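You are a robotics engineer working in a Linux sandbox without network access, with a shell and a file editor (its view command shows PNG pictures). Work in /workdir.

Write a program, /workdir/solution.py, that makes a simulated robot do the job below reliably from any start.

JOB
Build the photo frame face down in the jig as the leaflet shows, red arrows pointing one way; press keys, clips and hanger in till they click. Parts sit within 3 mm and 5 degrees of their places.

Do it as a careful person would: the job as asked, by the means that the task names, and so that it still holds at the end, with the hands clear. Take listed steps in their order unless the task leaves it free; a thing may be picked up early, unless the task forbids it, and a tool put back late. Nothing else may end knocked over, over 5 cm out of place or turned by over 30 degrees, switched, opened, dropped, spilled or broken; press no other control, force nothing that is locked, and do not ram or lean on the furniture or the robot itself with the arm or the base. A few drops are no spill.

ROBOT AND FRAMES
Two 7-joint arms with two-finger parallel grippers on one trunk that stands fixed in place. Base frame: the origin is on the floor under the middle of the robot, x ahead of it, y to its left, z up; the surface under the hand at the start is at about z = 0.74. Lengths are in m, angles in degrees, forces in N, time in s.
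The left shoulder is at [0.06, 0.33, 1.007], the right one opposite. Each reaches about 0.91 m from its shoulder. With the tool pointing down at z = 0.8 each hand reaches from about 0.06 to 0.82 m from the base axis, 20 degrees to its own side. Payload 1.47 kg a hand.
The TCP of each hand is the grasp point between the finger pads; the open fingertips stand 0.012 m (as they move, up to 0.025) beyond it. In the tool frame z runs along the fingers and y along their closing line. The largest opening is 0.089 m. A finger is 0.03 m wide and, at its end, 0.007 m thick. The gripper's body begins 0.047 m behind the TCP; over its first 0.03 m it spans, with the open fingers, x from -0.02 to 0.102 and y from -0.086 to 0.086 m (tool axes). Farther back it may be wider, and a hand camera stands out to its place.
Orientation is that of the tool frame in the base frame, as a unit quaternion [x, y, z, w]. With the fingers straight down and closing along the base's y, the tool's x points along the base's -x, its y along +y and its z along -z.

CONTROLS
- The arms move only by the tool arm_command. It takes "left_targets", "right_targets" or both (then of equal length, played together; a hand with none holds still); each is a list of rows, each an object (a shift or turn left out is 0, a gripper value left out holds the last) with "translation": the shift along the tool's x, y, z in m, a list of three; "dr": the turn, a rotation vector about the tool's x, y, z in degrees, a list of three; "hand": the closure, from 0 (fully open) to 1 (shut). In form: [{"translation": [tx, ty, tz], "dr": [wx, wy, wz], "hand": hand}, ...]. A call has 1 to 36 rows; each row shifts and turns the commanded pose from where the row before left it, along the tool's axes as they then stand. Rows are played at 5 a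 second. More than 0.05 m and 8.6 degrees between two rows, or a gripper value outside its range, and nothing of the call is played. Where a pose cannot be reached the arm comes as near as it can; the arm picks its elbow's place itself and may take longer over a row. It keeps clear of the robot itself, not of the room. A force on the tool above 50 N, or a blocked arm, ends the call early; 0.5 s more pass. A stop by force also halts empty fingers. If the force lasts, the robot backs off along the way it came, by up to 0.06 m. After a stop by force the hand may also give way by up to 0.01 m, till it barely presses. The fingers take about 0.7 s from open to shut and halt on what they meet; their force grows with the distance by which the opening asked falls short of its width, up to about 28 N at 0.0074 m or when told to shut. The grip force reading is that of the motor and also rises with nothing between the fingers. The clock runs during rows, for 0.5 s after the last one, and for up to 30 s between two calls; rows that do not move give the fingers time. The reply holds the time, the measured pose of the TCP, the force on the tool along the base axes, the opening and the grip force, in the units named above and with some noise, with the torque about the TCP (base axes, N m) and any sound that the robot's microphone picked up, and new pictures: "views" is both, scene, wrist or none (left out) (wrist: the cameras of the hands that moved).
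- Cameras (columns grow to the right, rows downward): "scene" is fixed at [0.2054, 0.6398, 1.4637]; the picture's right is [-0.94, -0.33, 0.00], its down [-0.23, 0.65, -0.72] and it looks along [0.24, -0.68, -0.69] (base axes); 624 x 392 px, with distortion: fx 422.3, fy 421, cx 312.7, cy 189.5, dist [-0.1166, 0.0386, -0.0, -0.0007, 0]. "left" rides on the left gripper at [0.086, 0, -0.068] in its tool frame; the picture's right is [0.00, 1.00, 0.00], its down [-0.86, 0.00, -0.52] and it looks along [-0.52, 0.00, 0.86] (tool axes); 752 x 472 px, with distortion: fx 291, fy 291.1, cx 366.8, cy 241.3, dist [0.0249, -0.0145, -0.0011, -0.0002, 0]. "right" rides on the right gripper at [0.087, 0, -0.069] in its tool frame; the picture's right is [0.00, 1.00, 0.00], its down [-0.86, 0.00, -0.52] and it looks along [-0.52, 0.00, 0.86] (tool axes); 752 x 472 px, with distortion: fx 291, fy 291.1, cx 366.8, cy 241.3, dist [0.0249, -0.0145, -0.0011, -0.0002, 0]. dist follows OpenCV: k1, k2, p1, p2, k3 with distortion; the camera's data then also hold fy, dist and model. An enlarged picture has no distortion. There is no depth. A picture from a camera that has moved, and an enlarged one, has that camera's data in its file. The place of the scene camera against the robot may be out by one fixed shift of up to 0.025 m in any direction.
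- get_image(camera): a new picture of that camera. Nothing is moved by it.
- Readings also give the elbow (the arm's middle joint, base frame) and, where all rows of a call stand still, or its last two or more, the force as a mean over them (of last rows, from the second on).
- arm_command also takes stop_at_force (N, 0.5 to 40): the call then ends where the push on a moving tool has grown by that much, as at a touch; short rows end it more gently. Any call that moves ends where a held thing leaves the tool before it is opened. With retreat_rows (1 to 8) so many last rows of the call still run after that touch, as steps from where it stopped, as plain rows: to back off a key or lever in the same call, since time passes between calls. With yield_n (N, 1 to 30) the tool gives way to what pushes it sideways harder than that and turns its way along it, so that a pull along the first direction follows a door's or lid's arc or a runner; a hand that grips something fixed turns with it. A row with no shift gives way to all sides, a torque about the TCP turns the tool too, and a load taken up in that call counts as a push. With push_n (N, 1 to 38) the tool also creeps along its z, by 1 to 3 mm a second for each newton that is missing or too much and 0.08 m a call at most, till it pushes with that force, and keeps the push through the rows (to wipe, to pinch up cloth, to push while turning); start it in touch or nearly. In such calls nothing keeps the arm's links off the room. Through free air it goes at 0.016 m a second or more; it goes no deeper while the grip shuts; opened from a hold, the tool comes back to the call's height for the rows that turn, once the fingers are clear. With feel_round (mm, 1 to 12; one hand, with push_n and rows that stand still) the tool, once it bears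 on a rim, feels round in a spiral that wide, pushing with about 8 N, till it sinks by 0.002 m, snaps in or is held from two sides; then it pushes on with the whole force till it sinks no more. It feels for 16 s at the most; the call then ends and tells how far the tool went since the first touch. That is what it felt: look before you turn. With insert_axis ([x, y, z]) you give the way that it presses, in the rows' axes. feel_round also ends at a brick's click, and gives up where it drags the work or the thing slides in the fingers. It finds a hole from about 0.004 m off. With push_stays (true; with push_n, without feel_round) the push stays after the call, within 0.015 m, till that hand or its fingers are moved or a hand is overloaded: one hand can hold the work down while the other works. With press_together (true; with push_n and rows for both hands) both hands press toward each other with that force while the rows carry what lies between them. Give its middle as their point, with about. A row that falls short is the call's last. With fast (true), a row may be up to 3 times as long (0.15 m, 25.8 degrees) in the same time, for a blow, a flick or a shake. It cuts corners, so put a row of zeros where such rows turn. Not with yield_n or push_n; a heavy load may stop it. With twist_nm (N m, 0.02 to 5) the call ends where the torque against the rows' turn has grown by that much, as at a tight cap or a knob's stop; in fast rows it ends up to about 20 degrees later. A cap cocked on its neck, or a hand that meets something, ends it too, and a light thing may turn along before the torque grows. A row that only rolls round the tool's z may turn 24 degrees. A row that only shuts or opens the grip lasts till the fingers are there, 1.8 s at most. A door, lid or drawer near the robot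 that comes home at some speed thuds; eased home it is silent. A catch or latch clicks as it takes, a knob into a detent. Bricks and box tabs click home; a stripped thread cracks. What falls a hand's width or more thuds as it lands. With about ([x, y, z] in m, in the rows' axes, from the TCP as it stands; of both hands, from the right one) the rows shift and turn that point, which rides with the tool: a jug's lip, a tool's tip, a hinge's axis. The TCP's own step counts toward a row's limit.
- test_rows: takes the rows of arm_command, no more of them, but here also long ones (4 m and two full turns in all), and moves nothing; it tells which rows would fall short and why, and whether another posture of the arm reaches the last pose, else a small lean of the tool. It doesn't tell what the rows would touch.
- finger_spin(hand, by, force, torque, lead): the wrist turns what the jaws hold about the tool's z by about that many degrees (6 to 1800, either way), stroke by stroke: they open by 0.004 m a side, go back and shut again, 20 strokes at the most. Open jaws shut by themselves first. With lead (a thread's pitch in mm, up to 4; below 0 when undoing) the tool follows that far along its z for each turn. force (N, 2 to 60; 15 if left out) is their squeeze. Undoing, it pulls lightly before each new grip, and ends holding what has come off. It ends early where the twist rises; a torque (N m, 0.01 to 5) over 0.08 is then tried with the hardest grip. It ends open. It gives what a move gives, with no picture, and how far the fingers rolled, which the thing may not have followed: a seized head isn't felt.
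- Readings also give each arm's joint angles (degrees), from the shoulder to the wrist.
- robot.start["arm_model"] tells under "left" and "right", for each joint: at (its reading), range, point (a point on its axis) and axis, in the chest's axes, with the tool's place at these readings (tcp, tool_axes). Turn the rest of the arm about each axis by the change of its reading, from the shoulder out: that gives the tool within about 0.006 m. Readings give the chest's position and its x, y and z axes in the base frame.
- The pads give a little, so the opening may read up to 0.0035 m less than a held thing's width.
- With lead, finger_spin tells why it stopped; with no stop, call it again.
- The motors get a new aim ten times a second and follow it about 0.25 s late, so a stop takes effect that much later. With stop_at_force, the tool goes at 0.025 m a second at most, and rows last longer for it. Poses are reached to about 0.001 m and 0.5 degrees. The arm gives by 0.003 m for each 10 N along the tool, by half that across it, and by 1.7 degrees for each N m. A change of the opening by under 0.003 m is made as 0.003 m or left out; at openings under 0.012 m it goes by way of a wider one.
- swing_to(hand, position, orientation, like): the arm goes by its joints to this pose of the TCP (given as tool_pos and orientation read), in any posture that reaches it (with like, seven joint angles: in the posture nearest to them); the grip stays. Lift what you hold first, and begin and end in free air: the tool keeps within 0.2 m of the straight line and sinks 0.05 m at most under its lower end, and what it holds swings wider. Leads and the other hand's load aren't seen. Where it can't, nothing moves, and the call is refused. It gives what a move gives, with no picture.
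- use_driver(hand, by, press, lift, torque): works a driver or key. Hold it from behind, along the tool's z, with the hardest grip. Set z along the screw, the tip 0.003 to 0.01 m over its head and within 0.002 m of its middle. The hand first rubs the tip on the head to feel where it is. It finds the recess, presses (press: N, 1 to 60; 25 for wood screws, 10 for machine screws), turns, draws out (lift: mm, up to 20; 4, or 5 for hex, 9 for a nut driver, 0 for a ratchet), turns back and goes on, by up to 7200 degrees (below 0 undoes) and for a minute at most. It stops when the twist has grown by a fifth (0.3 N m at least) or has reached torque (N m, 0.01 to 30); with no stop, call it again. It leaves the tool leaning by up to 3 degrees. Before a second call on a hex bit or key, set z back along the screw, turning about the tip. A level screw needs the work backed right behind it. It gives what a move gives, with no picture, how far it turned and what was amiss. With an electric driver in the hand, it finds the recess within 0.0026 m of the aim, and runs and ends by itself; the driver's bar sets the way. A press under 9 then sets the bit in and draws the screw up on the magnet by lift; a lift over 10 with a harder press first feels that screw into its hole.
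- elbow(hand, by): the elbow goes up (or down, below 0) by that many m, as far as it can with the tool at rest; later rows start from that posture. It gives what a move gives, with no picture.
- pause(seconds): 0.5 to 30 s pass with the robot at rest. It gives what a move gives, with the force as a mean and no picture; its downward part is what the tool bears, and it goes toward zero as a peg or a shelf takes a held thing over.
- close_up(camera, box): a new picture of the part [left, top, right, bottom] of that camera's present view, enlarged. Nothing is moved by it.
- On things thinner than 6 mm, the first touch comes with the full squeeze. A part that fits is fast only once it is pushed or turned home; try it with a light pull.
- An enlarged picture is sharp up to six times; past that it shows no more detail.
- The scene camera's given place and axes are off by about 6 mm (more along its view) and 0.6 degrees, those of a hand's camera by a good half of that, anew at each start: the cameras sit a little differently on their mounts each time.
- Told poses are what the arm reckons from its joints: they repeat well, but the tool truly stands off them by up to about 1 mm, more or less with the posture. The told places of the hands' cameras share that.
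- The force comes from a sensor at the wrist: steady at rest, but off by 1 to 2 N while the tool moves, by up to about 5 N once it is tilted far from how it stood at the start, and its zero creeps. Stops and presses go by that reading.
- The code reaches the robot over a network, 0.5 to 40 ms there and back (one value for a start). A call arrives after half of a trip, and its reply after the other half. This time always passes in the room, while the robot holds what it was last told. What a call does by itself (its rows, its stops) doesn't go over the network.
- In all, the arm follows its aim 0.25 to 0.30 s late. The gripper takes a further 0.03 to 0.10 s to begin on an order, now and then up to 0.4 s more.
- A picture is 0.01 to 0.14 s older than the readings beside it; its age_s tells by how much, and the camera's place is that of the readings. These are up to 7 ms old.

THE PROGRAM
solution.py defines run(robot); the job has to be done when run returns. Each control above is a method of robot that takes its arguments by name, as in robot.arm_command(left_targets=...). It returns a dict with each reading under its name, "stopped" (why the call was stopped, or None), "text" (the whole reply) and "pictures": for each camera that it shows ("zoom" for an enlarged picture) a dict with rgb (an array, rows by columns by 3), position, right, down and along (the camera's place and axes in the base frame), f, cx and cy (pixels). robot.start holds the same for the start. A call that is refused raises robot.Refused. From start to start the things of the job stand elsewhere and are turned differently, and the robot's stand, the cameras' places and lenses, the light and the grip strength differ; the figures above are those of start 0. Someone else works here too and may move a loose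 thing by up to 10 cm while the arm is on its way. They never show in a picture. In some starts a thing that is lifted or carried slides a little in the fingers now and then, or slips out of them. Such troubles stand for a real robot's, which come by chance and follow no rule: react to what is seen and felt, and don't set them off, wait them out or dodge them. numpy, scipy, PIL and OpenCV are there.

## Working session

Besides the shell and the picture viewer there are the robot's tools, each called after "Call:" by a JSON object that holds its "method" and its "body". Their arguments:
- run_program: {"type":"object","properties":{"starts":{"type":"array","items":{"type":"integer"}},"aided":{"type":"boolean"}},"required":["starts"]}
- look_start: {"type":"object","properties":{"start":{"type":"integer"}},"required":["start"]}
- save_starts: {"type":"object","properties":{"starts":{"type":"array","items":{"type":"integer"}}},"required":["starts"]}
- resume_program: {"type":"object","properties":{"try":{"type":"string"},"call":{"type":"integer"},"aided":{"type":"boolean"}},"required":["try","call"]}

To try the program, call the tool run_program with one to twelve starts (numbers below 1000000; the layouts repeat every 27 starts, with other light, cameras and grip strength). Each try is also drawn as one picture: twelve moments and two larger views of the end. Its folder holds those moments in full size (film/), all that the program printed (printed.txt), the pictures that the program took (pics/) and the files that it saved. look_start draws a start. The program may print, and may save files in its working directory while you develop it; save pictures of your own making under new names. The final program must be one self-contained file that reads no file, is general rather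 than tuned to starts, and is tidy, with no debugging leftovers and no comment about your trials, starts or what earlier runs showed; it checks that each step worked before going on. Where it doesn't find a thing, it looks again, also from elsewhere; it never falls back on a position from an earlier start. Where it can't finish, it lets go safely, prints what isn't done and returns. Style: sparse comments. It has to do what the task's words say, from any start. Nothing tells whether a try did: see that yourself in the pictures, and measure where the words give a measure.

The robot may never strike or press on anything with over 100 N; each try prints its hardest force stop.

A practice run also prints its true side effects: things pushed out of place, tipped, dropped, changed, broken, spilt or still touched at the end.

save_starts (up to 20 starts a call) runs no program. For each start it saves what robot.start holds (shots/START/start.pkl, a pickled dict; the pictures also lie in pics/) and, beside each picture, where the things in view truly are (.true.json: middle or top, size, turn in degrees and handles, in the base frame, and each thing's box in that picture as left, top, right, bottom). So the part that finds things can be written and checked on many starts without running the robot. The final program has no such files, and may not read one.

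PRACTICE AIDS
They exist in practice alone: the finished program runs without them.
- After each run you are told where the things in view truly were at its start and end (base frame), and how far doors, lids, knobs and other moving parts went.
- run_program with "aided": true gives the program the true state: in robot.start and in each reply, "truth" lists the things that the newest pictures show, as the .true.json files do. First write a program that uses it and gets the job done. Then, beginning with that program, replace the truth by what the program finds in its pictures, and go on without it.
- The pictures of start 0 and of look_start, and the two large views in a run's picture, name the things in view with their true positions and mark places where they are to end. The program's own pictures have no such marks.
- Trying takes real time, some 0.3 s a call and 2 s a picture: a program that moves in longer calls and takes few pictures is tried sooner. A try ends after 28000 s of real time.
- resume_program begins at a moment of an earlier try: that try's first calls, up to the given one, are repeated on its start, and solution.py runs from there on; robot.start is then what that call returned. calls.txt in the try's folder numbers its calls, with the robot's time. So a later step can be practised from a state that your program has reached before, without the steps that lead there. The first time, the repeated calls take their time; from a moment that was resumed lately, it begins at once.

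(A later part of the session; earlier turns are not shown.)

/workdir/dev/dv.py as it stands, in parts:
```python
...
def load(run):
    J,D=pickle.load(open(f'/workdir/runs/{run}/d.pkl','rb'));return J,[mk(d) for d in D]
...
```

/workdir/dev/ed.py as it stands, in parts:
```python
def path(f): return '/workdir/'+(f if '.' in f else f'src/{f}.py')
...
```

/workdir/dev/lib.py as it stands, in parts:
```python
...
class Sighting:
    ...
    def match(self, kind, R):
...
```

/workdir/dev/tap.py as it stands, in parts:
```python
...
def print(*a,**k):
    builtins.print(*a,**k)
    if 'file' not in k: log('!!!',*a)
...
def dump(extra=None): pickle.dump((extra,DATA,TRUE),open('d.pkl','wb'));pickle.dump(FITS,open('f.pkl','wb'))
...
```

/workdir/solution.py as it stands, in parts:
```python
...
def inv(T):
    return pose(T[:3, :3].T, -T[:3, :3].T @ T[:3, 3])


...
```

View /tmp/c343.png

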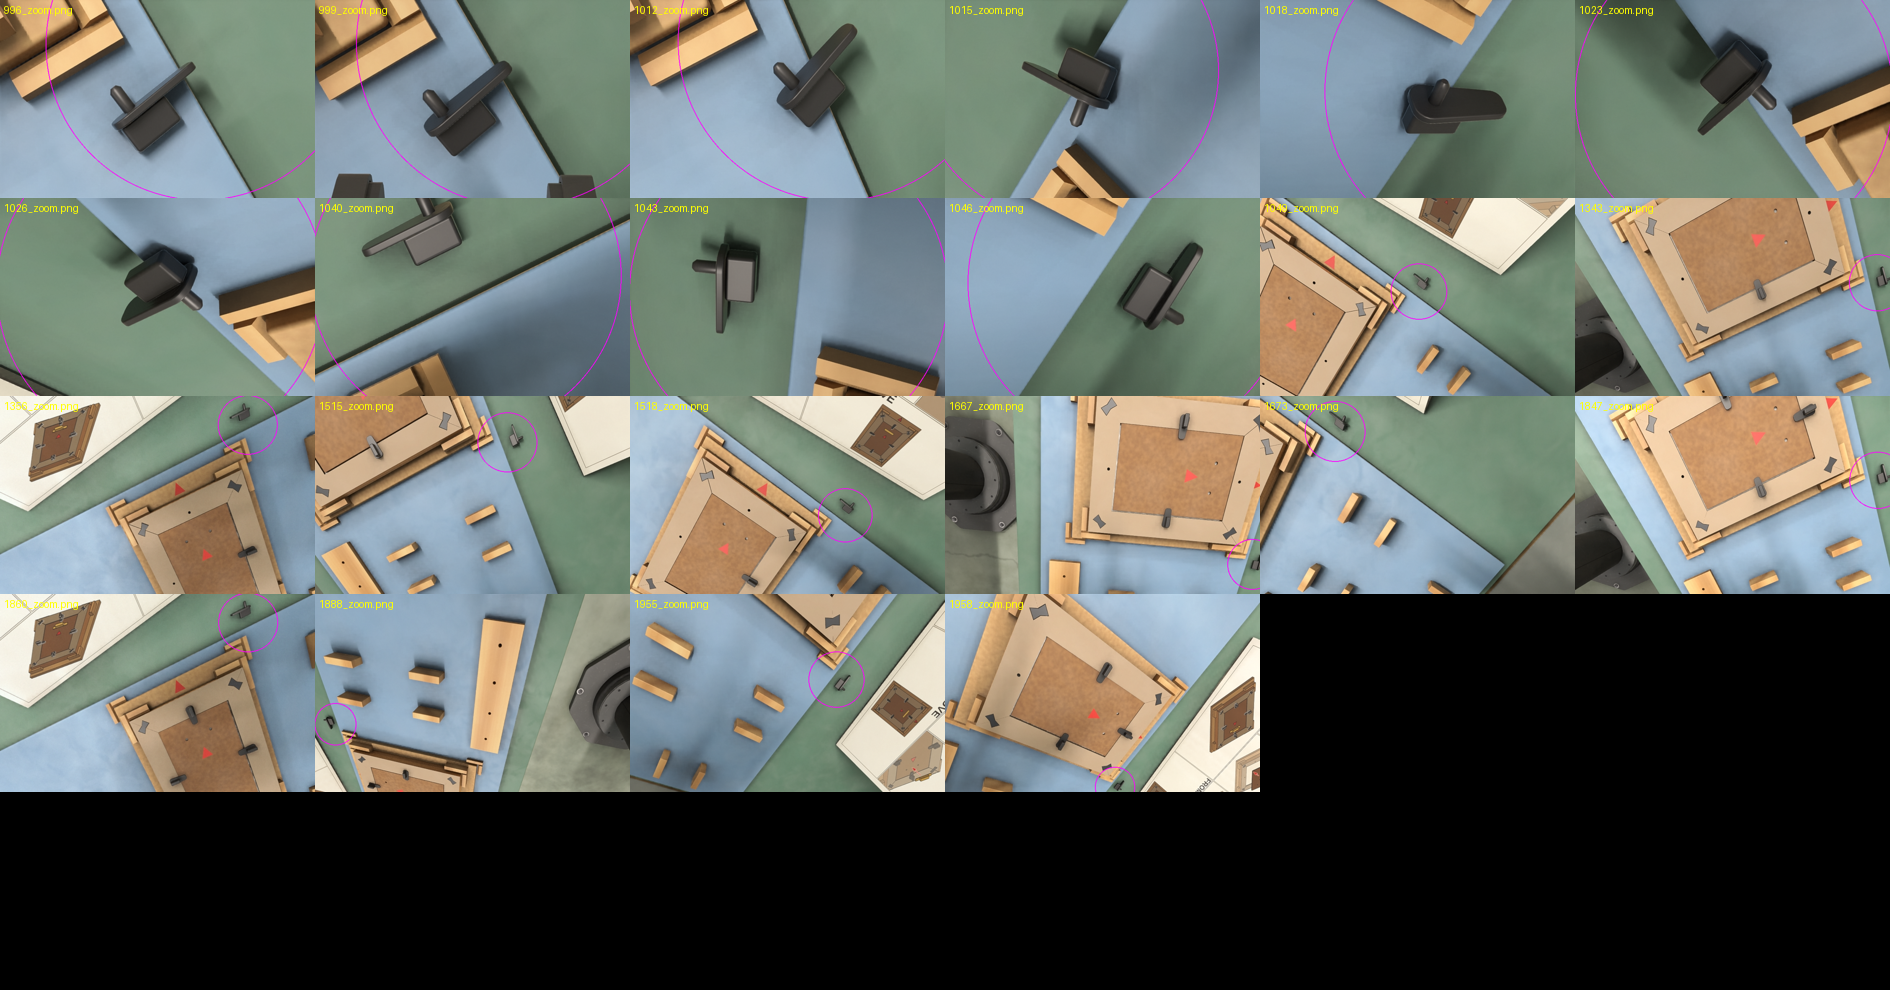

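```bash
cd /workdir && sed -n 1352,1795p solution.py
```

```text
def leaflet_foot(view, J):
    """Where, behind the jig at J, the leaflet's pale lower edge stands on the table."""
    x, y, yaw = [a.ravel() for a in np.meshgrid(np.arange(160, 320, 2.5), np.arange(-150, 151, 10), np.arange(-20, 21))]
    s, a = np.linspace(-210, 210, 29), np.radians(yaw)
    line = np.stack([x[:, None] - np.outer(np.sin(a), s), y[:, None] + np.outer(np.cos(a), s),
                     np.full((len(x), len(s)), -7)], -1)
    table, paper = [np.log(sample(view.smooth[..., 0], view.project(apply(J, (line + EX * d) * MM))) + 10)
                    for d in (-3, 3)]
    score = np.clip(paper - table, -0.5, 0.5).mean(1)
    best = score > score.max() - 0.003
    foot = J @ at(x[best].mean(), y[best].mean(), -7, yaw[best].mean())
    ends = view.project(apply(foot, np.outer([1, -1], EY * 0.22)))
    return foot if score.max() > 0.25 and ((ends > 0) & (ends < view.rgb.shape[1::-1])).all() else None


def spots(view, z, shade):
    """Small patches that stand out as a dark or a brass part would: (score, pixel) of each."""
    scale = 1 / view.pixels_per_mm(view.on_level(np.array(view.rgb.shape[1::-1]) / 2, z))
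    rgb = cv2.resize(view.smooth, None, fx=scale, fy=scale, interpolation=cv2.INTER_AREA)
    sign, length = (-dullness(rgb), 41) if shade == "dark" else (2 * np.maximum(yellowness(rgb), 0.1), 65)
    sign = cv2.morphologyEx(cv2.medianBlur(sign, 3), cv2.MORPH_OPEN, disc(2 if shade == "dark" else 1))
    ground = cv2.morphologyEx(sign, cv2.MORPH_OPEN, disc(11))
    for a in np.radians(np.arange(0, 180, 15)):
        line, end = np.zeros((length, length), np.uint8), np.round(np.array([np.cos(a), np.sin(a)]) * (length // 2))
        cv2.line(line, *[tuple((length // 2 + s * end).astype(int).tolist()) for s in (1, -1)], 1)
        ground = np.maximum(ground, cv2.morphologyEx(sign, cv2.MORPH_OPEN, line | line[::-1, ::-1]))
    score = cv2.GaussianBlur(np.minimum(sign - ground, 0.6), (0, 0), 3.5 if shade == "dark" else 5)
    found = []
    for row, column in np.argwhere((score == cv2.dilate(score, disc(9))) & (score > 0.07)):
        uv = (np.array([column, row]) + 0.5) / scale - 0.5
        patch = rgb[max(row - 3, 0):row + 4, max(column - 3, 0):column + 4]
        if shade == "dark":
            grey = ramp(-np.ptp(patch, axis=2) / (patch.max(2) + 40), -0.24, -0.12)
            likeness = np.mean(grey * ramp(-patch.max(2), -190, -140))
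        else:
            likeness = ramp(np.percentile(yellowness(patch), 70), 0.2, 0.45)
        if view.shows(uv):
            found.append((float(score[row, column] * likeness), uv))
    return found


def attitudes(kind, resting):
    """Rotations to try: those in which the part rests on a level top, or all of them."""
    if resting:
        downs = {KEY: [-EZ, EX, EY], HANGER: [-EZ, EZ, EY],
                 CLIP: [-EZ, EZ, (0.96, 0.08, 0.28), (-0.96, 0.08, 0.28), (0, -0.99, 0.14)]}[kind]
    else:
        k = np.arange(90) + 0.5
        downs = np.array([turn(EZ, 137.5 * i) @ [np.sqrt(1 - z * z), 0, z] for i, z in zip(k, 1 - k / 45)])
        downs = downs[{KEY: (downs[:, 0] > -0.1) & (downs[:, 1] > -0.1), CLIP: np.abs(downs[:, 1]) < 0.9,
                       HANGER: (downs[:, 1] > -0.1) & (np.abs(downs[:, 0]) < 0.6)}[kind]]
    return [turn(EZ, yaw) @ axes(np.cross(down, (0.6, 0.7, 0.2)), -unit(down)).T
            for down in downs for yaw in range(0, 360, 8 if kind is HANGER else 15)]


class Sighting:
    """Several close views of one place, in which a small part's pose is searched."""
    HALF, PER_MM, FINE = 24, 1.5, 5

    def __init__(self, views, P, shade):
        self.views, self.P = views, P
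        self.radius = int((17 if shade == "dark" else 26) * self.PER_MM)
        steps = np.arange(-10, 10.1, 0.8) * MM
        self.offsets = np.stack(np.meshgrid(steps, steps, steps), -1).reshape(-1, 3)
        self.scenes, self.cells, self.scales = [], [], []
        n = 2 * (self.radius + self.HALF) + 1
        line = (np.arange(n * self.FINE) + 0.5) / self.FINE - n / 2
        for view in views:
            scale, centre = self.PER_MM / view.pixels_per_mm(P), view.project(P)
            uv = centre + np.dstack(np.meshgrid(line, line)) / scale
            rgb = sample(view.smooth, uv)
            if shade == "dark":
                region = ramp(-np.ptp(rgb, axis=2) / (rgb.max(2) + 30), -0.19, -0.1) * ramp(-rgb.max(2), -190, -140)
            else:
                region = np.maximum(ramp(yellowness(rgb), 0.15, 0.35), 0.7 * ramp(rgb[..., :2].min(2), 235, 250))
            scene = np.dstack([3 * colour_edges(rgb), 0.25 * (region - 0.6)]) * view.shows(uv)[..., None]
            cell = np.clip(np.round((view.project(P + self.offsets) - centre) * scale) + self.HALF, 0, 2 * self.HALF)
            self.scenes.append(shrunk(scene.astype(np.float32), self.FINE))
            self.cells.append((cell @ [1, 2 * self.HALF + 1]).astype(int))
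            self.scales.append(scale)

    def match(self, kind, R):
        T, total = pose(R, self.P - R @ kind.middle), 0
        for view, scene, cells, scale in zip(self.views, self.scenes, self.cells, self.scales):
            shape, centre = np.zeros((4 * self.radius + 2,) * 2, np.float32), view.project(self.P)
            for P in kind.solid.placed(T):
                uv = (view.project(P) - centre) * 2 * scale + 2 * self.radius + 0.5
                cv2.fillConvexPoly(shape, cv2.convexHull(np.round(uv * 8).astype(np.int32)), 1, shift=3)
            shape = shrunk(shape, 2, 0.3)
            pattern = np.dstack([edge_field(shape, 0.5), shape])
            total = total + cv2.matchTemplate(scene, pattern, cv2.TM_CCORR).ravel()[cells]
        return total.max(), shifted(T, self.offsets[total.argmax()])

    def best(self, kind, resting):
        matches = sorted((self.match(kind, R) for R in attitudes(kind, resting)), key=lambda m: -m[0])
        tried, best = [], (None, 0)
        for _, T in matches:
            if any(angle(T @ twin, other) < 20 for twin in kind.twins for other in tried):
                continue
            tried.append(T)
            per_mm = self.views[0].pixels_per_mm(self.P)
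            rounds = reaches(self.views[0], self.P, 1.8, 1.3, 0.9, 0.6, 0.35, 0.2)
            T, score = fit(kind.model, self.views, T, (3, 3, 3, 15, 15, 15), rounds, within=0.15 * per_mm)
            shown = 1 - np.mean([view.blockers.hide(view.eye, apply(T, kind.solid.points)) for view in self.views])
            best = best_of([best, (T, score * ramp(shown, 0.3, 0.6))])
            if best[1] > 0.92 or len(tried) == (5 if resting else 10):
                break
        return best


# ---------------------------------------------------------------- the bench, and looking at it

TABLE_TOP = 0.74
FALL = np.arange(40, -7, -1) * MM


class Part:
    def __init__(self, kind, T):
        self.kind, self.T = kind, T
        self.tries, self.tumbled, self.inverted = 0, abs(T[2, 2]) < 0.99, False

    @property
    def centre(self):
        return apply(self.T, self.kind.middle)

    @property
    def poses(self):
        return [self.T @ twin for twin in self.kind.twins if twin[2, 2] > 0 or not self.inverted]

    def invert(self):
        """Take a key to lie upside down, which does not show."""
        self.T, self.inverted = min(self.poses, key=lambda T: T[2, 2]), True

    def choose(self, options):
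        """The best grasp of the options (grasp, pose), if any; its pose becomes the part's."""
        if options:
            grasp, self.T = max(options, key=lambda option: option[0].worth)
            return grasp


class Bench:
    """room holds what is known to stand on the bench; air holds the wider bounds that free moves keep out of."""

    def __init__(self, robot):
        self.room, self.air = Boxes(), Boxes()
        self.arms = left, right = [Arm(robot, name, self.room, self.air) for name in ("left", "right")]
        left.other, right.other = right, left
        self.air.put("bench", pose(None, EZ * TABLE_TOP), [block((150, 1500), (-1500, 1500), (-200, 60))])
        self.J, self.jig_by, self.located, self.active = None, {}, False, left
        self.loose, self.home, self.dismissed, self.surveys = [], {}, [], []
        self.last_seen = self.inverted_key = None

    def park(self, arm):
        T = pose(downward(-arm.side * 60), [0.3, arm.side * 0.5, TABLE_TOP + 0.28])
        if norm(arm.T[:3, 3] - T[:3, 3]) > 0.02:
            try:
                arm.travel(T)
            except NoWay:
                # An arm that is folded up close to the trunk has to reach out first.
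                arm.travel(shifted(arm.aim, EX * 0.12))
                arm.travel(T)

    def use(self, arm):
        """Clear the bench for this arm, and take the jig's place as this arm sees it."""
        self.park(arm.other)
        self.active, self.J = arm, self.jig_by.get(arm, self.J)
        if self.J is not None:
            self.room.put("ground", self.J, GROUND).put("fixtures", self.J, FIXTURES)
            for name, (kind, place) in self.home.items():
                self.room.put(name, self.J @ place, kind.boxes)

    def arms_for(self, P):
        return sorted(self.arms, key=lambda arm: norm(P - arm.shoulder) - 0.06 * (arm is self.active))

    def remember(self, kind, T):
        part = Part(kind, T)
        if kind is KEY and self.inverted_key is not None and not part.tumbled:
            if norm(part.centre - self.inverted_key) < 0.012:
                part.invert()
        self.loose.append(part)
        self.room.put(part, T, kind.boxes)
        return part

    def forget(self, part):
        self.loose.remove(part)
        self.room.drop(part)
        self.last_seen = part.centre
        self.inverted_key = part.centre if part.inverted else None

    def known(self, kind):
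        return [part for part in self.loose if part.kind is kind]

    def placed(self, kinds):
        return [name for name, (kind, _) in self.home.items() if kind in kinds]

    def plausible(self, kind, T):
        """Could a part lie at T without being in something already known?"""
        middle = apply(T, kind.middle)
        if kind in RAILS and self.room.only(*self.loose, *self.home).distance(middle[None])[0] < 0.002:
            return False
        sunk = self.room.distance(apply(T, kind.skin[::len(kind.skin) // 300])) < -0.0025
        known = [part.centre for part in self.loose] + [apply(self.J @ S, k.middle) for k, S in self.home.values()
                                                        if k is kind]
        return sunk.mean() < (0.15 if kind in SMALL else 0.05) and all(norm(middle - P) > 0.005 for P in known)

    # ---- the jig

    def spot_jig(self):
        """Roughly, the poses of the jig and of the leaflet's foot."""
        for arm, x, y in ((self.arms[0], 0.53, -0.02), (self.arms[1], 0.45, -0.2), (self.arms[0], 0.45, 0.2)):
            self.use(arm)
            arm.travel(arm.eye_pose(np.array([x, y, TABLE_TOP]), -EZ, 0.46, -arm.side * 10, 31), gap=OPEN)
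            arm.rest()
            view = arm.look()
            for T in flat_search(view, TABLE_TOP + 0.019, oblong(*JIG_PLATE), range(-90, 90, 3), warmth, 3, 0.004):
                for J in (T, T @ at(yaw=180)):
                    if shows_arrow(view, apply(J, EX * 0.119), 0.015):
                        return raised(J, -0.01), leaflet_foot(view, raised(J, -0.01))
        raise Failed("the jig is not to be seen")

    def fence(self, foot):
        """Set the bounds for free moves; without the leaflet's foot, all the room behind the board is barred."""
        half = 300 if foot is None else 230
        stand = (self.J @ at(175, 0, -7) if foot is None else foot) @ pose(turn(EY, 25))
        for boxes in (self.room, self.air):
            boxes.put("leaflet", stand, [block((-6, 150), (-half, half), (0, 315))])
        self.air.put("bench", self.J, [block((-260, 900), (-1500, 1500), (-200, 30)), block(*JIG_PLATE, (0, 40)),
                                       block((430, 900), (-1500, 1500), (0, 1500)),
                                       block((190, 900), (540, 1500), (0, 300))])

    def calibrate(self, arm):
        for side in (60, 120, 0, 150):
            arm.travel(pose(downward(-arm.side * side), apply(self.J, [-0.03, 0, 0.075])), gap=OPEN)
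            arm.rest(1)
            if arm.calibrate():
                return
        raise Failed(f"the {arm.name} camera does not see its fingers")

    def locate(self):
        """Find the jig with each hand's camera."""
        before = self.jig_by.get(self.arms[0])
        self.J, foot = self.spot_jig()
        self.jig_by.clear()
        self.fence(foot)
        for arm in self.arms[::-1]:
            self.use(arm)
            if arm.true_mount is arm.mount:
                self.calibrate(arm)
            arm.travel(arm.eye_pose(apply(self.J, EX * 0.05), sight_from(180, 12), 0.3, 0, 10), gap=OPEN)
            arm.rest()
            views = [arm.look()]
            if any(arm.vantage(self.J[:3, 3], sight_from(arm.side * azimuth, tilt), 0.3)
                   for tilt in (35, 25) for azimuth in (130, 100, 70)):
                views.append(arm.look())
            for view in views:
                view.blockers.drop("fixtures")
            yaws = heading(self.J[:, 0]) + np.arange(-4, 5)
            T = flat_search(views[0], self.J[2, 3] + 0.01, oblong(*JIG_PLATE), yaws, warmth, 1, 0.002)[0]
            self.J, score = fit(JIG_EDGES, views, raised(T, -0.01), (3, 3, 3, 0.05, 0.05, 1), (3, 3, 2, 2, 2), within=1)
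            if score < 0.6:
                raise Failed("the jig's corners are not to be seen")
            self.jig_by[arm] = self.J
            self.fence(foot)
            self.use(arm)
        self.located = True
        if before is not None:
            self.follow_board(self.J @ inv(before))

    def follow_board(self, motion):
        """What lies on the board has moved along with it."""
        for part in self.loose:
            if part.centre[2] > self.J[2, 3] and norm(apply(motion, part.centre) - part.centre) > 0.003:
                part.T = motion @ part.T
                self.room.put(part, part.T, part.kind.boxes)

    # ---- views

    def close_views(self, P, span, distance, count, arm=None, facing=EZ):
        """Up to count views of the point P from well apart, all by one arm."""
        around = P + np.vstack([arc(span / 6, count=6, span=(0, 300)) @ np.eye(2, 3), [0, 0, 0]])
        for looker in [arm] if arm else self.arms_for(P):
            if arm is None:
                self.use(looker)
            toward = heading(looker.shoulder - P)
            sights = [-EZ] + [sight_from(toward + a, tilt) for tilt in (35, 15, 50)
                              for a in (45, -45, 0, 90, -90, 135, -135, 180)]
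            blockers = looker.blockers()
            sights.sort(key=lambda s: blockers.hide(P - s * distance, around).sum() // 2 + 2 * (s @ facing > -0.4))
            views, used = [], []
            for sight in sights:
                apart = all(sight @ other < 0.89 for other in used)
                if len(views) < count and apart and looker.vantage(P, sight, distance):
                    used.append(sight)
                    views.append(looker.zoom(P, span))
            if len(views) > 1:
                return views
        return []

    def sweep(self, near, tilt):
        """Views that together show the whole bench, beginning round the point near."""
        x, y = np.meshgrid(np.arange(-215, 230, 20), np.arange(-500, 501, 20))
        cells = apply(self.J, np.column_stack([x.ravel(), y.ravel(), np.full(x.size, 4)]) * MM)
        cells = cells[self.room.only("leaflet").distance(cells) > 0.01]
        P = near
        while len(cells):
            first = cells[norm(cells - near).argmin()]
            P = cells[norm(cells - first) < 0.2].mean(0) if P is None else P
            seen = norm(cells - first) < 0.03
            for arm in self.arms_for(P):
                self.use(arm)
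                toward = heading(arm.shoulder - P) + 2 * tilt
                if any(arm.vantage(P, sight_from(toward, t), 0.34) for t in (abs(tilt), 15, 30)):
                    view = arm.zoom(P, 0.27)
                    margins = 14 * arc(1, count=4, span=(0, 270))
                    seen |= view.shows(view.project(cells)[:, None] + margins).all(1)
                    yield view
                    break
            cells, P = cells[~seen], None

    # ---- finding parts

    def landing(self, ray):
        """The point of the falling ray that is a small part's half height over the first top that it meets."""
        tops = self.room.without(*[part for part in self.loose if part.kind in (*SMALL, GLASS)])
        return ray[np.argmax(np.r_[tops.distance(ray[:-1] - EZ * 0.005) < 0, True])]

    def small_leads(self, view):
        """Places in the view where a small part not yet known may lie: (score, point, shade)."""
        known = [part for part in self.loose if part.kind not in SHEETS] + self.placed(SMALL)
        taken = cv2.dilate(view.mask(self.room.only(*known, "leaflet").corners()), disc(5))
        bars, leads = view.mask([apply(self.J, P) for P in BARS]), []
        for shade in ("dark", "brass"):
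            for score, uv in spots(view, self.J[2, 3], shade):
                P = self.landing(np.array([view.on_level(uv, self.J[2, 3] + z) for z in FALL]))
                x, y, _ = apply(inv(self.J), P) / MM
                in_slot = min(norm(apply(self.J @ T, EZ * 0.008) - P) for _, T in KEY_PLACES) < 0.011
                if -228 < x < 300 and abs(y) < 560 and not sample(taken, uv):
                    doubtful = in_slot or x < -221 or y > 475 or sample(bars, uv)
                    leads.append((score * (0.3 if doubtful else 1) * (1.4 if shade == "brass" else 1), P, shade))
        return leads

    def inspect_small(self, P, shade):
        """Look closely at a place; remembers and gives the part that lies there, if any."""
        views = self.close_views(P, 0.048 if shade == "dark" else 0.075, 0.18, 3)
        if not views:
            return None
        sighting, best = Sighting(views, P, shade), (None, 0, None)
        for resting in (True, False):
            for kind in SMALL:
                if kind.shade == shade:
                    best = best_of([best, (*sighting.best(kind, resting), kind)])
            if not 0.2 < best[1] < 0.8:
                break
        T, score, kind = best
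        if score < 0.68 or not self.plausible(kind, T):
            self.dismissed.append(P)
            return None
        return self.remember(kind, T)

    def follow_up(self, leads, least, enough=lambda: False):
        """Inspect the leads that score at least so much, the best first; gives the others."""
        def weight(lead):
            return lead[0] * 0.5 ** sum(norm(lead[1] - P) < 0.012 for P in self.dismissed)
        rest, visited = [], []
        for lead in sorted(leads, key=weight, reverse=True):
            _, P, shade = lead
            if self.room.only(*self.loose).distance(P[None])[0] > 0.005 and all(norm(P - Q) > 0.01 for Q in visited):
                if weight(lead) < least or enough():
                    rest.append(lead)
                else:
                    visited.append(P)
                    self.inspect_small(P, shade)
        return rest

    def inspect_flat(self, P, kinds, guess=None, again=True):
        """Look closely for rails or a sheet round P; once more, from over it, at one that is half seen."""
        views = self.close_views(P, 0.24 if kinds is RAILS else 0.2, 0.3, 2)
        if not views:
            return
        found = [] if guess is None else [(score, kinds[0], T) for T, score in [fit_flat(kinds[0], views, guess)]]
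        if not found or found[0][0] < 0.75:
            found = flat_poses(views, kinds, self.J[2, 3])
        for score, kind, T in found:
            middle = apply(T, kind.middle)
            others = self.room.only(*self.loose, *self.placed(kinds))
            if score < 0.6 or others.distance(middle[None])[0] < 0.002:
                continue
            if score < (0.88 if kind in RAILS else 0.75):
                if again and norm(middle - P) > 0.025:
                    self.inspect_flat(middle, kinds, again=False)
                return
            if kind in (PHOTO, BACK):
                mark = np.array([kind.arrow * MM, 0, kind.size[2]])
                T = next((S for S in (T, T @ at(yaw=180))
                          if any(shows_arrow(view, apply(S, mark), 0.006) for view in views)), None)
            if T is not None and self.plausible(kind, T):
                self.remember(kind, T)
                again = False

    def inspect_fallen(self, P, kind, again=True):
        """Look closely round P for a rail that may lie anyhow; once more at one that is half seen."""
        views, best = self.close_views(P, 0.26, 0.3, 2), (pose(None, P), 0)
        leads = flat_poses(views[:1], (kind,), self.J[2, 3]) if views else []
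        for (_, _, lead), overturned in itertools.product(leads, (False, True)):
            if best[1] < 0.92:
                x, y, _ = apply(inv(self.J), lead[:3, 3]) / MM
                floor = self.J[2, 3] - (0 if -150 < x < 120 and abs(y) < 400 else MAT_THICKNESS * MM)
                T, score = fit_fallen(kind, views, lead, floor, overturned)
                T = raised(T, np.clip(-self.room.distance(apply(T, kind.skin)).min(), 0, 0.002))
                best = best_of([best, (T, score * self.plausible(kind, T))])
        T, score = best
        if score > 0.88:
            self.remember(kind, T)
        elif again and score > 0.6 and norm((T[:3, 3] - P)[:2]) > 0.015:
            self.inspect_fallen(apply(T, kind.middle), kind, False)

    def gather(self, kind, count, near):
        """Look, round the point near first, till count loose parts of the kind are known or all is seen."""
        def enough():
            return len(self.known(kind)) >= count
        for tilt in (0, 25, -25):
            if enough() or (tilt and self.known(kind)):
                return
            weak, visited = [], []
            for view in self.sweep(near, tilt):
                if kind in SMALL:
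                    weak += self.follow_up(self.small_leads(view), 0.28)
                    self.surveys.append(view)
                else:
                    kinds = RAILS if kind in RAILS else (kind,)
                    for score, k, T in flat_poses([view], kinds, self.J[2, 3]):
                        P, before = apply(T, k.middle), len(self.loose)
                        unknown = self.room.without("ground", "fixtures").distance(P[None])[0] > 0.004
                        if score > 0.6 and unknown and all(norm(P - Q) > 0.04 for Q in visited) and not enough():
                            visited.append(P)
                            self.inspect_flat(P, kinds)
                            if kind in RAILS and len(self.loose) == before and (tilt or score > 0.75):
                                self.inspect_fallen(P, kind)
                if enough():
                    return
            self.follow_up([lead for lead in weak if lead[2] == kind.shade], 0.08, enough)


# ---------------------------------------------------------------- taking, passing and putting down
```

```bash
cd /workdir && cat dev/dv.py | head -60; python3 - <<'E'
import pickle,glob,numpy as np,sys
np.set_printoptions(precision=3,suppress=True)
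res={}
for f in sorted(glob.glob('runs/0[456]*_start*/d.pkl')):
    n=int(f.split('/')[1][:3]); s=int(f.split('start')[1].split('/')[0])
    if n<46 or n in (47,50,51,54): continue
    try: J,D,T=pickle.load(open(f,'rb'))
    except Exception as e: print(f,e); continue
    out=[]
    for d in D:
        b=d['room'].get('leaflet')
        if b is None: continue
        if not out and s==316: print(type(b),b)
        out.append(b)
    res.setdefault(s%27,[]).append((s,J,out[-1]))
pickle.dump(res,open('/tmp/leaf.pkl','wb'))
E
sed -n '/^class Boxes/,/^def hand_room/p' solution.py | head -70
```

```text
import sys,pickle;sys.path.insert(0,'/workdir/dev')
from lib import *
from scipy.optimize import least_squares
np.set_printoptions(precision=2,suppress=True,linewidth=200)
def mk(d):
    v=View.__new__(View);v.blockers=None;v.__dict__.update(d);return v
def load(run):
    J,D=pickle.load(open(f'/workdir/runs/{run}/d.pkl','rb'));return J,[mk(d) for d in D]
def grid(ims,cols=3,out='/tmp/m.png',scale=1):
    ims=[cv2.resize(i,None,fx=scale,fy=scale,interpolation=cv2.INTER_AREA) for i in ims]
    h=max(i.shape[0] for i in ims);w=max(i.shape[1] for i in ims)
    ims=[np.pad(i,((0,h-i.shape[0]),(0,w-i.shape[1]),(0,0))) for i in ims]
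    while len(ims)%cols: ims.append(ims[0]*0)
    cv2.imwrite(out,np.vstack([np.hstack(ims[k:k+cols]) for k in range(0,len(ims),cols)])[...,::-1])
def draw(v,model=None,T=None,im=None,col=(255,0,0),gamma=1):
    im=((v.rgb/255.)**gamma*255).astype('u1') if im is None else im
    if model is not None:
        for u in visible_outline(model,v,T)[1]: cv2.circle(im,tuple((u*8).round().astype(int)),8,col,-1,cv2.LINE_AA,3)
    return im
def rect(v,O,a,b,ra,rb,ppm,tick=5,gamma=.8):
    A,B=np.meshgrid(np.arange(ra[0],ra[1],1/ppm),np.arange(rb[0],rb[1],1/ppm))
    im=sample(v.rgb,v.project(O+(A[...,None]*np.array(a)+B[...,None]*np.array(b))*MM));im=((im/255.)**gamma*255).astype('u1')
    o=im.copy()
    for t in range(int(np.ceil(ra[0]/tick))*tick,int(ra[1]),tick):
        x=int(round((t-ra[0])*ppm));cv2.line(o,(x,0),(x,2000),(0,255,255),1)
    for t in range(int(np.ceil(rb[0]/tick))*tick,int(rb[1]),tick):
        x=int(round((t-rb[0])*ppm));cv2.line(o,(0,x),(2000,x),(0,255,255),1)
    im=cv2.addWeighted(im,.75,o,.25,0)
    for t in range(int(np.ceil(ra[0]/tick/2))*tick*2,int(ra[1]),tick*2): cv2.putText(im,str(t),(int((t-ra[0])*ppm)+1,11),0,.4,(255,0,0),1)
    for t in range(int(np.ceil(rb[0]/tick/2))*tick*2,int(rb[1]),tick*2): cv2.putText(im,str(t),(0,int((t-rb[0])*ppm)-1),0,.4,(255,0,0),1)
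    return im
def se3(x): return pose(expm(np.radians(x[3:6])),np.array(x[:3])*MM)
def pfit(make,x0,views,solid,reaches=(25,15,8,5,3,2),shade=None,prior=.3):
    x0=np.array(x0,float);n0=len(x0);x=np.r_[x0,np.zeros(2*len(views))]
    for reach in reaches:
        G=make(x[:n0]);W=np.vstack(G) if solid else np.reshape(G,(-1,3));O=[]
        for k,v in enumerate(views):
            sh=v.C[:3,:2]@x[n0+2*k:n0+2*k+2]*MM;uv=v.project(W+sh)
            if solid:
                E=[];o=0;H=[]
                for P in G:
                    h=cv2.convexHull(uv[o:o+len(P)].astype('f4'),returnPoints=False)[:,0]+o;o+=len(P);E+=list(zip(h,np.roll(h,-1)));H.append(uv[h])
                E=np.array(E)
            else: E=np.arange(len(W)).reshape(-1,2)
            l=norm(uv[E[:,1]]-uv[E[:,0]])+1e-9;e=np.cumsum(l);at=np.arange(2,e[-1],5);j=np.searchsorted(e,at);s=(1-(e[j]-at)/l[j])[:,None]
            a,b=E[j].T;d=unit(uv[b]-uv[a]);n=np.c_[d[:,1],-d[:,0]];u=v.project(W[a]+s*(W[b]-W[a])+sh);ok=v.shows(u)
            if solid:
                for h in H:
                    d=np.roll(h,-1,0)-h;N=np.c_[d[:,1],-d[:,0]];ok&=((u+1.5*n)@N.T-np.sum(h*N,1)).max(1)>0
            if not ok.any(): continue
            o,st=find_edges(v,u[ok],n[ok],reach,shade);O.append((k,v,a[ok],b[ok],s[ok],u[ok]+o[:,None]*n[ok],n[ok],st))
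        def f(x):
            G=make(x[:n0]);W=np.vstack(G) if solid else np.reshape(G,(-1,3))
            return np.concatenate([np.sum((v.project(W[a]+s*(W[b]-W[a])+v.C[:3,:2]@x[n0+2*k:n0+2*k+2]*MM)-o)*n,1)*st for k,v,a,b,s,o,n,st in O]+[np.tile(x[n0:]*1.0,60),(x[:n0]-x0)*prior])
        r=least_squares(f,x,loss='cauchy',f_scale=max(reach/4,.6),max_nfev=15);x=r.x
    print('med',np.median(abs(r.fun)).round(2),'shifts',abs(x[n0:]).max().round(2));return x[:n0]
import glob
class Run:
    def __init__(s,name):
        s.dir=glob.glob(f'/workdir/runs/{name}')[-1];s.name=s.dir.split('/')[-1];s.extra,s.D,s.true=pickle.load(open(s.dir+'/d.pkl','rb'))
<class 'list'> [(array([[ 0.906,  0.   ,  0.423,  0.953],
       [ 0.   ,  1.   ,  0.   ,  0.022],
       [-0.423,  0.   ,  0.906,  0.854],
       [ 0.   ,  0.   ,  0.   ,  1.   ]]), array([0.078, 0.3  , 0.158]))]
class Boxes:
    """Named obstacles."""

    def __init__(self):
        self.named = {}
        self._all = None

    def put(self, name, T, pieces):
        self.named[name] = [(T @ pose(None, (P.min(0) + P.max(0)) / 2), np.ptp(P, axis=0) / 2) for P in pieces]
        self._all = None
        return self

    def drop(self, name):
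        self.named.pop(name, None)
        self._all = None

    def without(self, *names):
        rest = Boxes()
        rest.named = {k: v for k, v in self.named.items() if k not in names}
        return rest

    def only(self, *names):
        return self.without(*set(self.named).difference(names))

    def sunk(self, name, depth):
        boxes = self.without()
        boxes.named[name] = [(raised(T, -depth), half) for T, half in self.named.get(name, ())]
        return boxes

    def corners(self):
        signs = np.array(list(itertools.product((-1, 1), repeat=3)))
        return [apply(T, signs * half) for boxes in self.named.values() for T, half in boxes]

    def near(self, P, horizon):
        if self._all is None:
            boxes = [b for group in self.named.values() for b in group]
            T, half = np.reshape([b[0] for b in boxes], (-1, 4, 4)), np.reshape([b[1] for b in boxes], (-1, 3))
            self._all = T[:, :3, :3], T[:, :3, 3], half, np.einsum("nij,nj->ni", np.abs(T[:, :3, :3]), half)
        R, centre, half, extent = self._all
        near = ((centre - extent < P.max(0) + horizon) & (centre + extent > P.min(0) - horizon)).all(1)
        return R[near], centre[near, None], half[near, None]

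    def distance(self, P, horizon=0.1):
        """Signed distance of each point to the nearest box, at most horizon."""
        R, centre, half = self.near(P, horizon)
        d = np.abs((P[None] - centre) @ R) - half
        return (norm(np.maximum(d, 0)) + np.minimum(d.max(2), 0)).min(0, initial=horizon)

    def hide(self, eye, P):
        """Which of the points lie behind a box, seen from eye?"""
        R, centre, half = self.near(np.vstack([P, eye]), 0)
        start, ray = (eye - centre) @ R, (P - eye)[None] @ R + 1e-9
        half = np.sign(ray) * np.maximum(half - 0.0004, 0.0002)
        enter, leave = ((-half - start) / ray).max(2), ((half - start) / ray).min(2)
        return ((enter < leave) & (enter > 0) & (enter < 1 - 0.0012 / norm(P - eye))).any(0)


class FingerEdges:
    """Edges of the hand's own fingers, by which its camera's true mount is found."""
    shade = "dark"
    ONE = np.array([[[10, 0, -0.85], [-10, 0, -0.95]], [[-14.5, 0, -5], [-14.45, 0, -18]],
                    [[16.1, 6.95, -9], [16.1, 6.95, -4]], [[16.1, 6, -2.1], [16.1, 3, -2.1]]]) * MM

    def outline(self, view, T, spacing=5):
        one = self.ONE + [0, view.gap / 2, fingertip(view.gap) + 0.00016]
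        both = np.vstack([one, one[:, ::-1] * [1, -1, 1]])
        X, n = along_segments(view, T, both[:, 0], both[:, 1], spacing / 2)
        outer = X[:, 0] > 0.0155
        inside = np.column_stack([0.016 * outer, X[:, 1] + np.sign(X[:, 1]) * np.where(outer, -0.0035, 0.0035),
                                  np.full(len(X), fingertip(view.gap) - 0.012)])
```

```bash
cd /workdir && ls runs/061_start343/pics | grep png | sort -n | head -5; python3 - <<'E'
from PIL import Image
import glob,re,os
fs=sorted([f for f in glob.glob('/workdir/runs/061_start343/pics/*.png') if 'zoom' not in f and 'scene' not in f],key=lambda p:int(re.match(r'\d+',os.path.basename(p)).group()))
print(fs)
m=Image.new('RGB',(3*600,2*377))
for i,f in enumerate([f for f in fs if not os.path.basename(f).startswith('000')][:6]):
    im=Image.open(f).convert('RGB'); im.thumbnail((600,377)); m.paste(im,((i%3)*600,(i//3)*377))
m.save('/tmp/l343.png')
E
```

```text
000_left.png
000_right.png
000_scene.png
006_left.png
014_zoom.png
['/workdir/runs/061_start343/pics/000_left.png', '/workdir/runs/061_start343/pics/000_right.png', '/workdir/runs/061_start343/pics/006_left.png', '/workdir/runs/061_start343/pics/019_right.png', '/workdir/runs/061_start343/pics/022_right.png', '/workdir/runs/061_start343/pics/035_left.png', '/workdir/runs/061_start343/pics/039_left.png']
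```

View /tmp/l343.png

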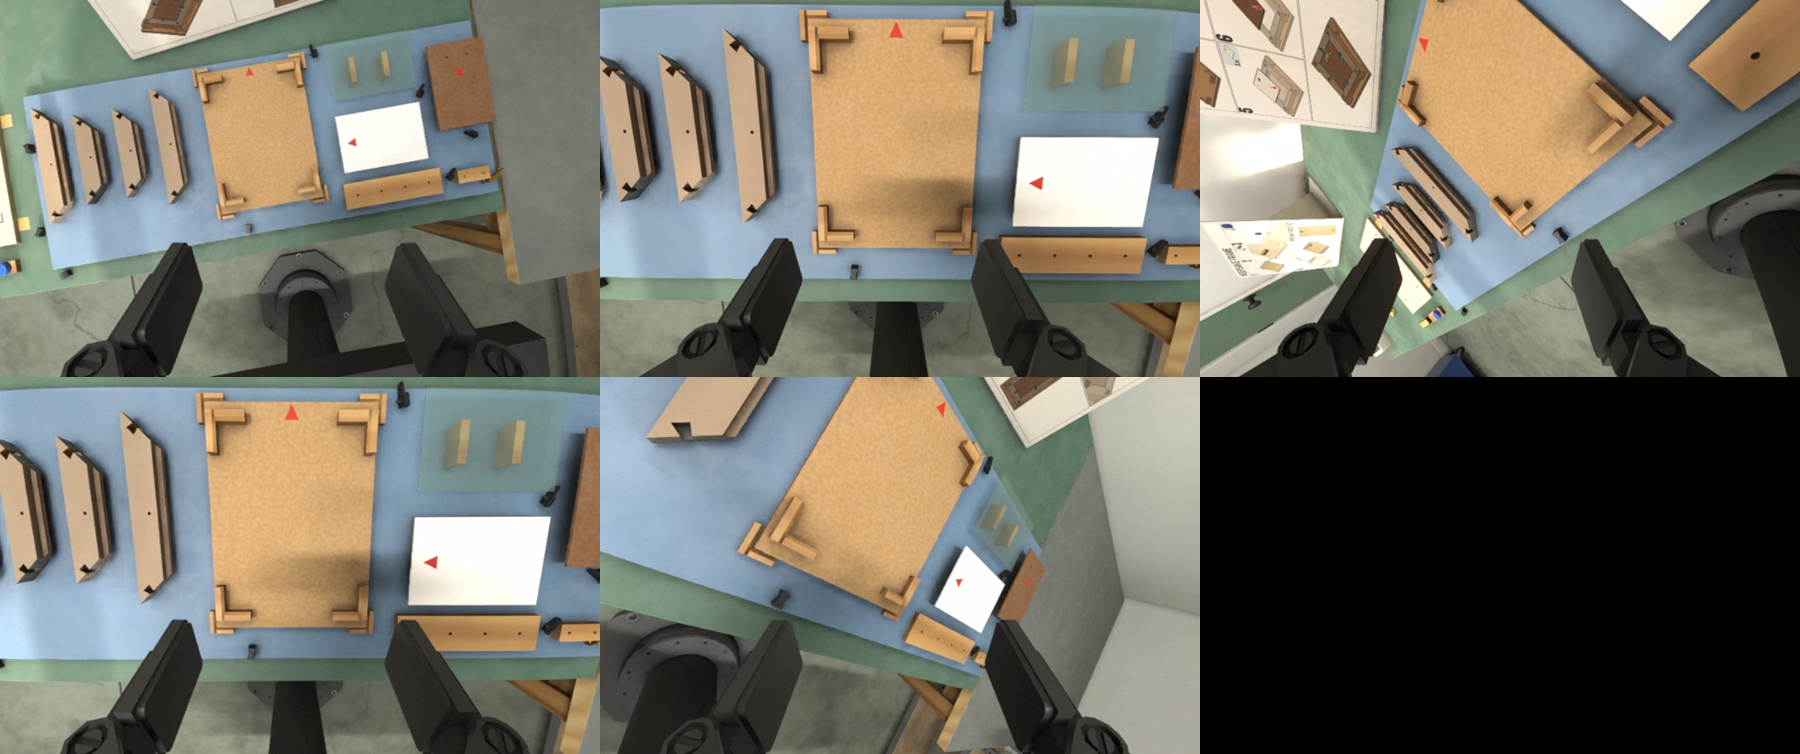

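```bash
cd /workdir; python3 - <<'E'
import pickle,numpy as np
np.set_printoptions(precision=3,suppress=True)
res=pickle.load(open('/tmp/leaf.pkl','rb'))
for k in sorted(res):
    print(k,res[k][0][1][:2,3],end=' ')
    for s,J,b in res[k]:
        T,h=b[0]; F=np.linalg.inv(J)@T; foot=F[:3,3]-F[:3,0]*0.072-F[:3,2]*0.1575
        print(f"{s}:NONE" if h[1]>0.29 else f"{s}:({foot[0]*1000:.0f},{foot[1]*1000:.0f},{np.degrees(np.arctan2(F[1,0],F[0,0])):.0f})",end=' ')
    print()
E
sed -n 60,100p dev/dv.py; sed -n 2514,2600p solution.py
```

```text
0 [ 0.547 -0.083] 243:(190,-9,2) 270:(193,-10,2) 297:(195,-1,1) 
1 [ 0.496 -0.031] 271:(205,-31,-4) 298:(201,-34,-4) 
2 [ 0.446 -0.081] 245:(210,13,-8) 272:(202,11,-8) 299:(199,18,-8) 
3 [ 0.595 -0.031] 246:(211,25,-2) 273:(214,33,-1) 300:(209,28,-1) 
4 [0.645 0.019] 274:(181,-78,2) 301:(178,-84,3) 
5 [0.596 0.067] 275:(226,88,-9) 302:(220,88,-9) 
6 [ 0.446 -0.132] 249:(210,-76,6) 276:(207,-69,6) 303:(216,-68,6) 330:(208,-71,5) 
7 [0.645 0.018] 250:(212,-51,-13) 277:(224,-54,-12) 304:(218,-48,-13) 331:(217,-51,-12) 
8 [ 0.445 -0.131] 278:(220,-39,1) 305:(222,-52,1) 332:(226,-48,1) 
9 [ 0.596 -0.081] 279:(222,19,11) 306:(223,18,11) 333:(222,21,11) 
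10 [ 0.495 -0.081] 280:(184,72,3) 307:(195,71,2) 334:(187,71,3) 
11 [ 0.496 -0.032] 281:(217,27,-4) 308:(218,28,-4) 335:(217,32,-4) 
12 [ 0.496 -0.032] 255:(181,7,2) 282:(176,14,2) 309:(182,-0,2) 336:(180,9,2) 
13 [0.646 0.018] 256:(204,37,-1) 283:(212,25,-1) 310:(211,29,-1) 337:(210,27,-0) 
14 [ 0.545 -0.032] 284:(191,-41,0) 311:(191,-43,-0) 338:(183,-36,0) 
15 [ 0.445 -0.032] 285:(216,-1,3) 312:(214,-1,2) 339:(216,-5,3) 
16 [ 0.595 -0.032] 286:(216,-39,-4) 313:(214,-40,-3) 340:(220,-43,-3) 
17 [ 0.444 -0.031] 260:(207,51,-4) 287:(207,46,-3) 314:(202,49,-4) 341:(208,49,-3) 
18 [ 0.496 -0.032] 288:(206,-3,3) 315:(205,-4,3) 
19 [0.645 0.018] 289:(212,43,7) 316:NONE 
20 [ 0.395 -0.032] 263:(204,-25,7) 290:(203,-22,7) 317:(200,-19,7) 
21 [ 0.496 -0.031] 291:(223,-2,5) 
22 [0.646 0.018] 292:(186,-41,-2) 
23 [ 0.445 -0.082] 266:(229,-50,10) 293:(231,-59,11) 
24 [ 0.446 -0.132] 267:(190,56,2) 294:(196,50,1) 321:(184,65,2) 
25 [ 0.545 -0.081] 295:(211,89,2) 
26 [ 0.545 -0.081] 269:(217,41,-5) 296:(223,39,-5) 
        s.dir=glob.glob(f'/workdir/runs/{name}')[-1];s.name=s.dir.split('/')[-1];s.extra,s.D,s.true=pickle.load(open(s.dir+'/d.pkl','rb'))
        s.files=sorted((f for f in glob.glob(s.dir+'/pics/*.png') if '/000_' not in f),key=lambda f:int(f.split('/')[-1].split('_')[0]))
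    def view(s,i):
        d=s.D[i];v=View(dict(d['pic'],rgb=cv2.imread(s.files[d['index']])[...,::-1]),d['C'],d['tool'],d['gap'])
        class A: pass
        a=A();a.room=Boxes();a.room.named=d['room'];a.gap=d['gap'];a.other=A();a.other.T,a.other.gap=d['other'];v.d=d;a.held=None
        a.blockers=lambda:a.room.without().put('hand',a.other.T,hand_blocks(a.other.gap))
        return Arm.hide_robot(a,v)
    def tagged(s,tag): return [i for i,d in enumerate(s.D) if d.get('tag')==tag]
def runs(pat): return [Run(f.split('/')[-1]) for f in sorted(glob.glob('/workdir/runs/'+pat))]
KINDS={k.name:k for k in RAILS+SHEETS+SMALL}
def getfit(r,n):
    if not hasattr(r,'F'): r.F=pickle.load(open(r.dir+'/f.pkl','rb'));r.byi={d['index']:i for i,d in enumerate(r.D)}
    m,vi,bl,T,S,sc=r.F[n];model=KINDS[m].model if isinstance(m,str) else Wire(m);vs=[r.view(r.byi[i]) for i in vi]
    for v,b in zip(vs,bl): v.blockers=Boxes();v.blockers.named=b
    return model,vs,T,S,sc
def showfit(r,n,gamma=.6):
    model,vs,T,S,sc=getfit(r,n);return [draw(v,model,S,draw(v,model,T,col=(0,255,255),gamma=gamma)) for v in vs]
class FakeRobot:
    class Refused(Exception): pass
    def __init__(s,n=0): s.start=pickle.load(open(f'/workdir/shots/{n}/start.pkl','rb'))
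def bench(n,J=None):
    b=Builder(FakeRobot(n))
    for a in b.arms:
        T=pose(downward(-a.side*60),[0.3,a.side*0.5,TABLE_TOP+.28]);a.q=a.postures(T)[0];a.T=a.aim=T
    if J is not None:
        b.J=J;b.jig_by={a:J for a in b.arms};b.fence(J@at(200,0,-7));b.use(b.arms[0]);b.located=True
    return b
def jig_of(n):
    from truth import truth
    g=[t for t in truth(n) if t['name']=='small glass pane'][0]['centre'];return pose(None,[g[0]-.085,g[1]+.215,.7485])
def kinematic():
    def follow(s,path,gap=None,**k):
        q=s.rehearse(s.q,[s.aim]+list(path))
        if q is None: raise NoWay('sim short')
        s.q=q;s.T=s.aim=path[-1]
        if gap is not None: s.gap=gap
    Arm.follow=lambda s,path,gap=None,step=0,**k:follow(s,path,gap)
    Arm.rest=lambda s,*a:None
    def swing_to(r,hand,position,like,orientation):
        return {hand+'_tool_pos':position,hand+'_orientation':orientation,hand+'_joint angles':like,hand+'_wrist_force':[0,0,0],hand+'_wrist_torque':[0,0,0],hand+'_finger_gap':r.arms[hand].gap,'stopped':None}
    # ---- the leaflet's steps

    def fit_part(self, part, place):
        """One attempt to bring the part to its place."""
        kind = part.kind
        if kind in SHEETS:
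            if norm(part.T[:3, 3] - (self.J @ place)[:3, 3]) < 0.015:
                self.forget(part)
            else:
                self.put_sheet(part, place)
            self.pending = functools.partial(self.seat_sheet, kind, place)
            return
        arm = self.take(part, place)
        put = self.put_rail if kind in RAILS else self.put_small
        if arm is not None:
            self.last_seen = apply(self.J @ place, kind.middle)
            if not any(put(arm, place) for _ in range(2)):
                self.located = False
                raise Failed(f"the {kind.name} does not go in")

    def recover(self):
        """Get both hands empty and into free air."""
        for arm in sorted(self.arms, key=lambda a: a.held is not None):
            if arm.held is not None and arm.gap < 0.0009:
                x, y, _ = apply(arm.T @ arm.in_hand, arm.held.middle)
                self.last_seen, arm.held = self.landing(np.array([[x, y, self.J[2, 3] + z] for z in FALL])), None
            if self.air.distance(apply(arm.T, arm.outline(arm.gap))).min() < 0.005:
                if arm.held is None:
                    self.let_go(arm)
                self.rise(arm)
            if arm.held is not None:
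                self.set_down(arm)

    def take_stock(self):
        """Find the parts that the hands will first have to work among."""
        for kind, count in ((LONG_RAIL, 2), (SHORT_RAIL, 2), (GLASS, 1), (PHOTO, 1), (BACK, 1), (KEY, 4)):
            self.find(kind, count)
        self.stocked = True

    def find(self, kind, count):
        """The loose parts of a kind; looks first where one was last seen, else where the board holds them."""
        near, self.last_seen, before = self.last_seen, None, list(self.loose)
        parts = self.room.only(*self.loose, *self.home)
        if kind in SMALL and near is not None and parts.distance(near[None])[0] > 0.003:
            self.inspect_small(near, kind.shade)
        if kind in RAILS and near is not None:
            self.inspect_fallen(near, kind)
        if kind in SHEETS and not self.known(kind):
            self.inspect_flat(apply(self.J @ RESTS[kind], kind.middle), (kind,), self.J @ RESTS[kind])
        self.gather(kind, count, apply(self.J, STORES[kind]) if near is None else near)
        for part in self.known(kind):
            part.tumbled |= part.centre[2] < self.J[2, 3] or (near is not None and part not in before)
        return self.known(kind)

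    def fill(self, place, kind, count):
        """Fit one of the count parts of the kind that should be loose. A key lost at its slot may lie in it."""
        P = (self.J @ place)[:3, 3]
        lost_there = self.last_seen is not None and norm(self.last_seen - P) < 0.03
        parts = self.find(kind, count)
        if kind is KEY and lost_there and len(parts) < count:
            self.pending = functools.partial(self.feel_key, place, self.active.clicks)
        elif parts:
            # A fallen rail comes first, as it may lie on the others; of small parts the tumbled come last.
            part = min(parts, key=lambda p: (p.tries, p.tumbled != (kind in RAILS), norm(p.centre - P)))
            part.tries += 1
            self.fit_part(part, place)
        else:
            raise Hopeless(f"no {kind.name} is to be seen")

    def misplaced(self, items, spot=None):
        """Those of the parts that neither a look at the whole frame nor one at their spot finds in their places."""
        P = apply(self.J, spot or [0, 0, RIM])
        views = self.close_views(P, 0.24 if spot else 0.21, 0.3, 2)
        if not views:
            raise Failed("the frame cannot be looked at")
        J, _ = self.jig_in(views, JIG_EDGES, self.J, P)
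        wrong = []
        for name, (kind, place) in items.items():
            S = J @ place
            seen, score = refit(kind.model, views, S, (2, 2, 1, 1, 1, 3), S[:3, 3], S)
            if score < 0.6 or norm(seen[:3, 3] - S[:3, 3]) > 0.003 or angle(seen, S) > 5:
                wrong += [name] if spot else self.misplaced({name: (kind, place)}, [*place[:2, 3], RIM])
        return wrong

    def check_rails(self):
        """Strike off the rails that do not lie in their places; tells whether all do."""
        wrong = self.misplaced(self.home) if self.home else []
```

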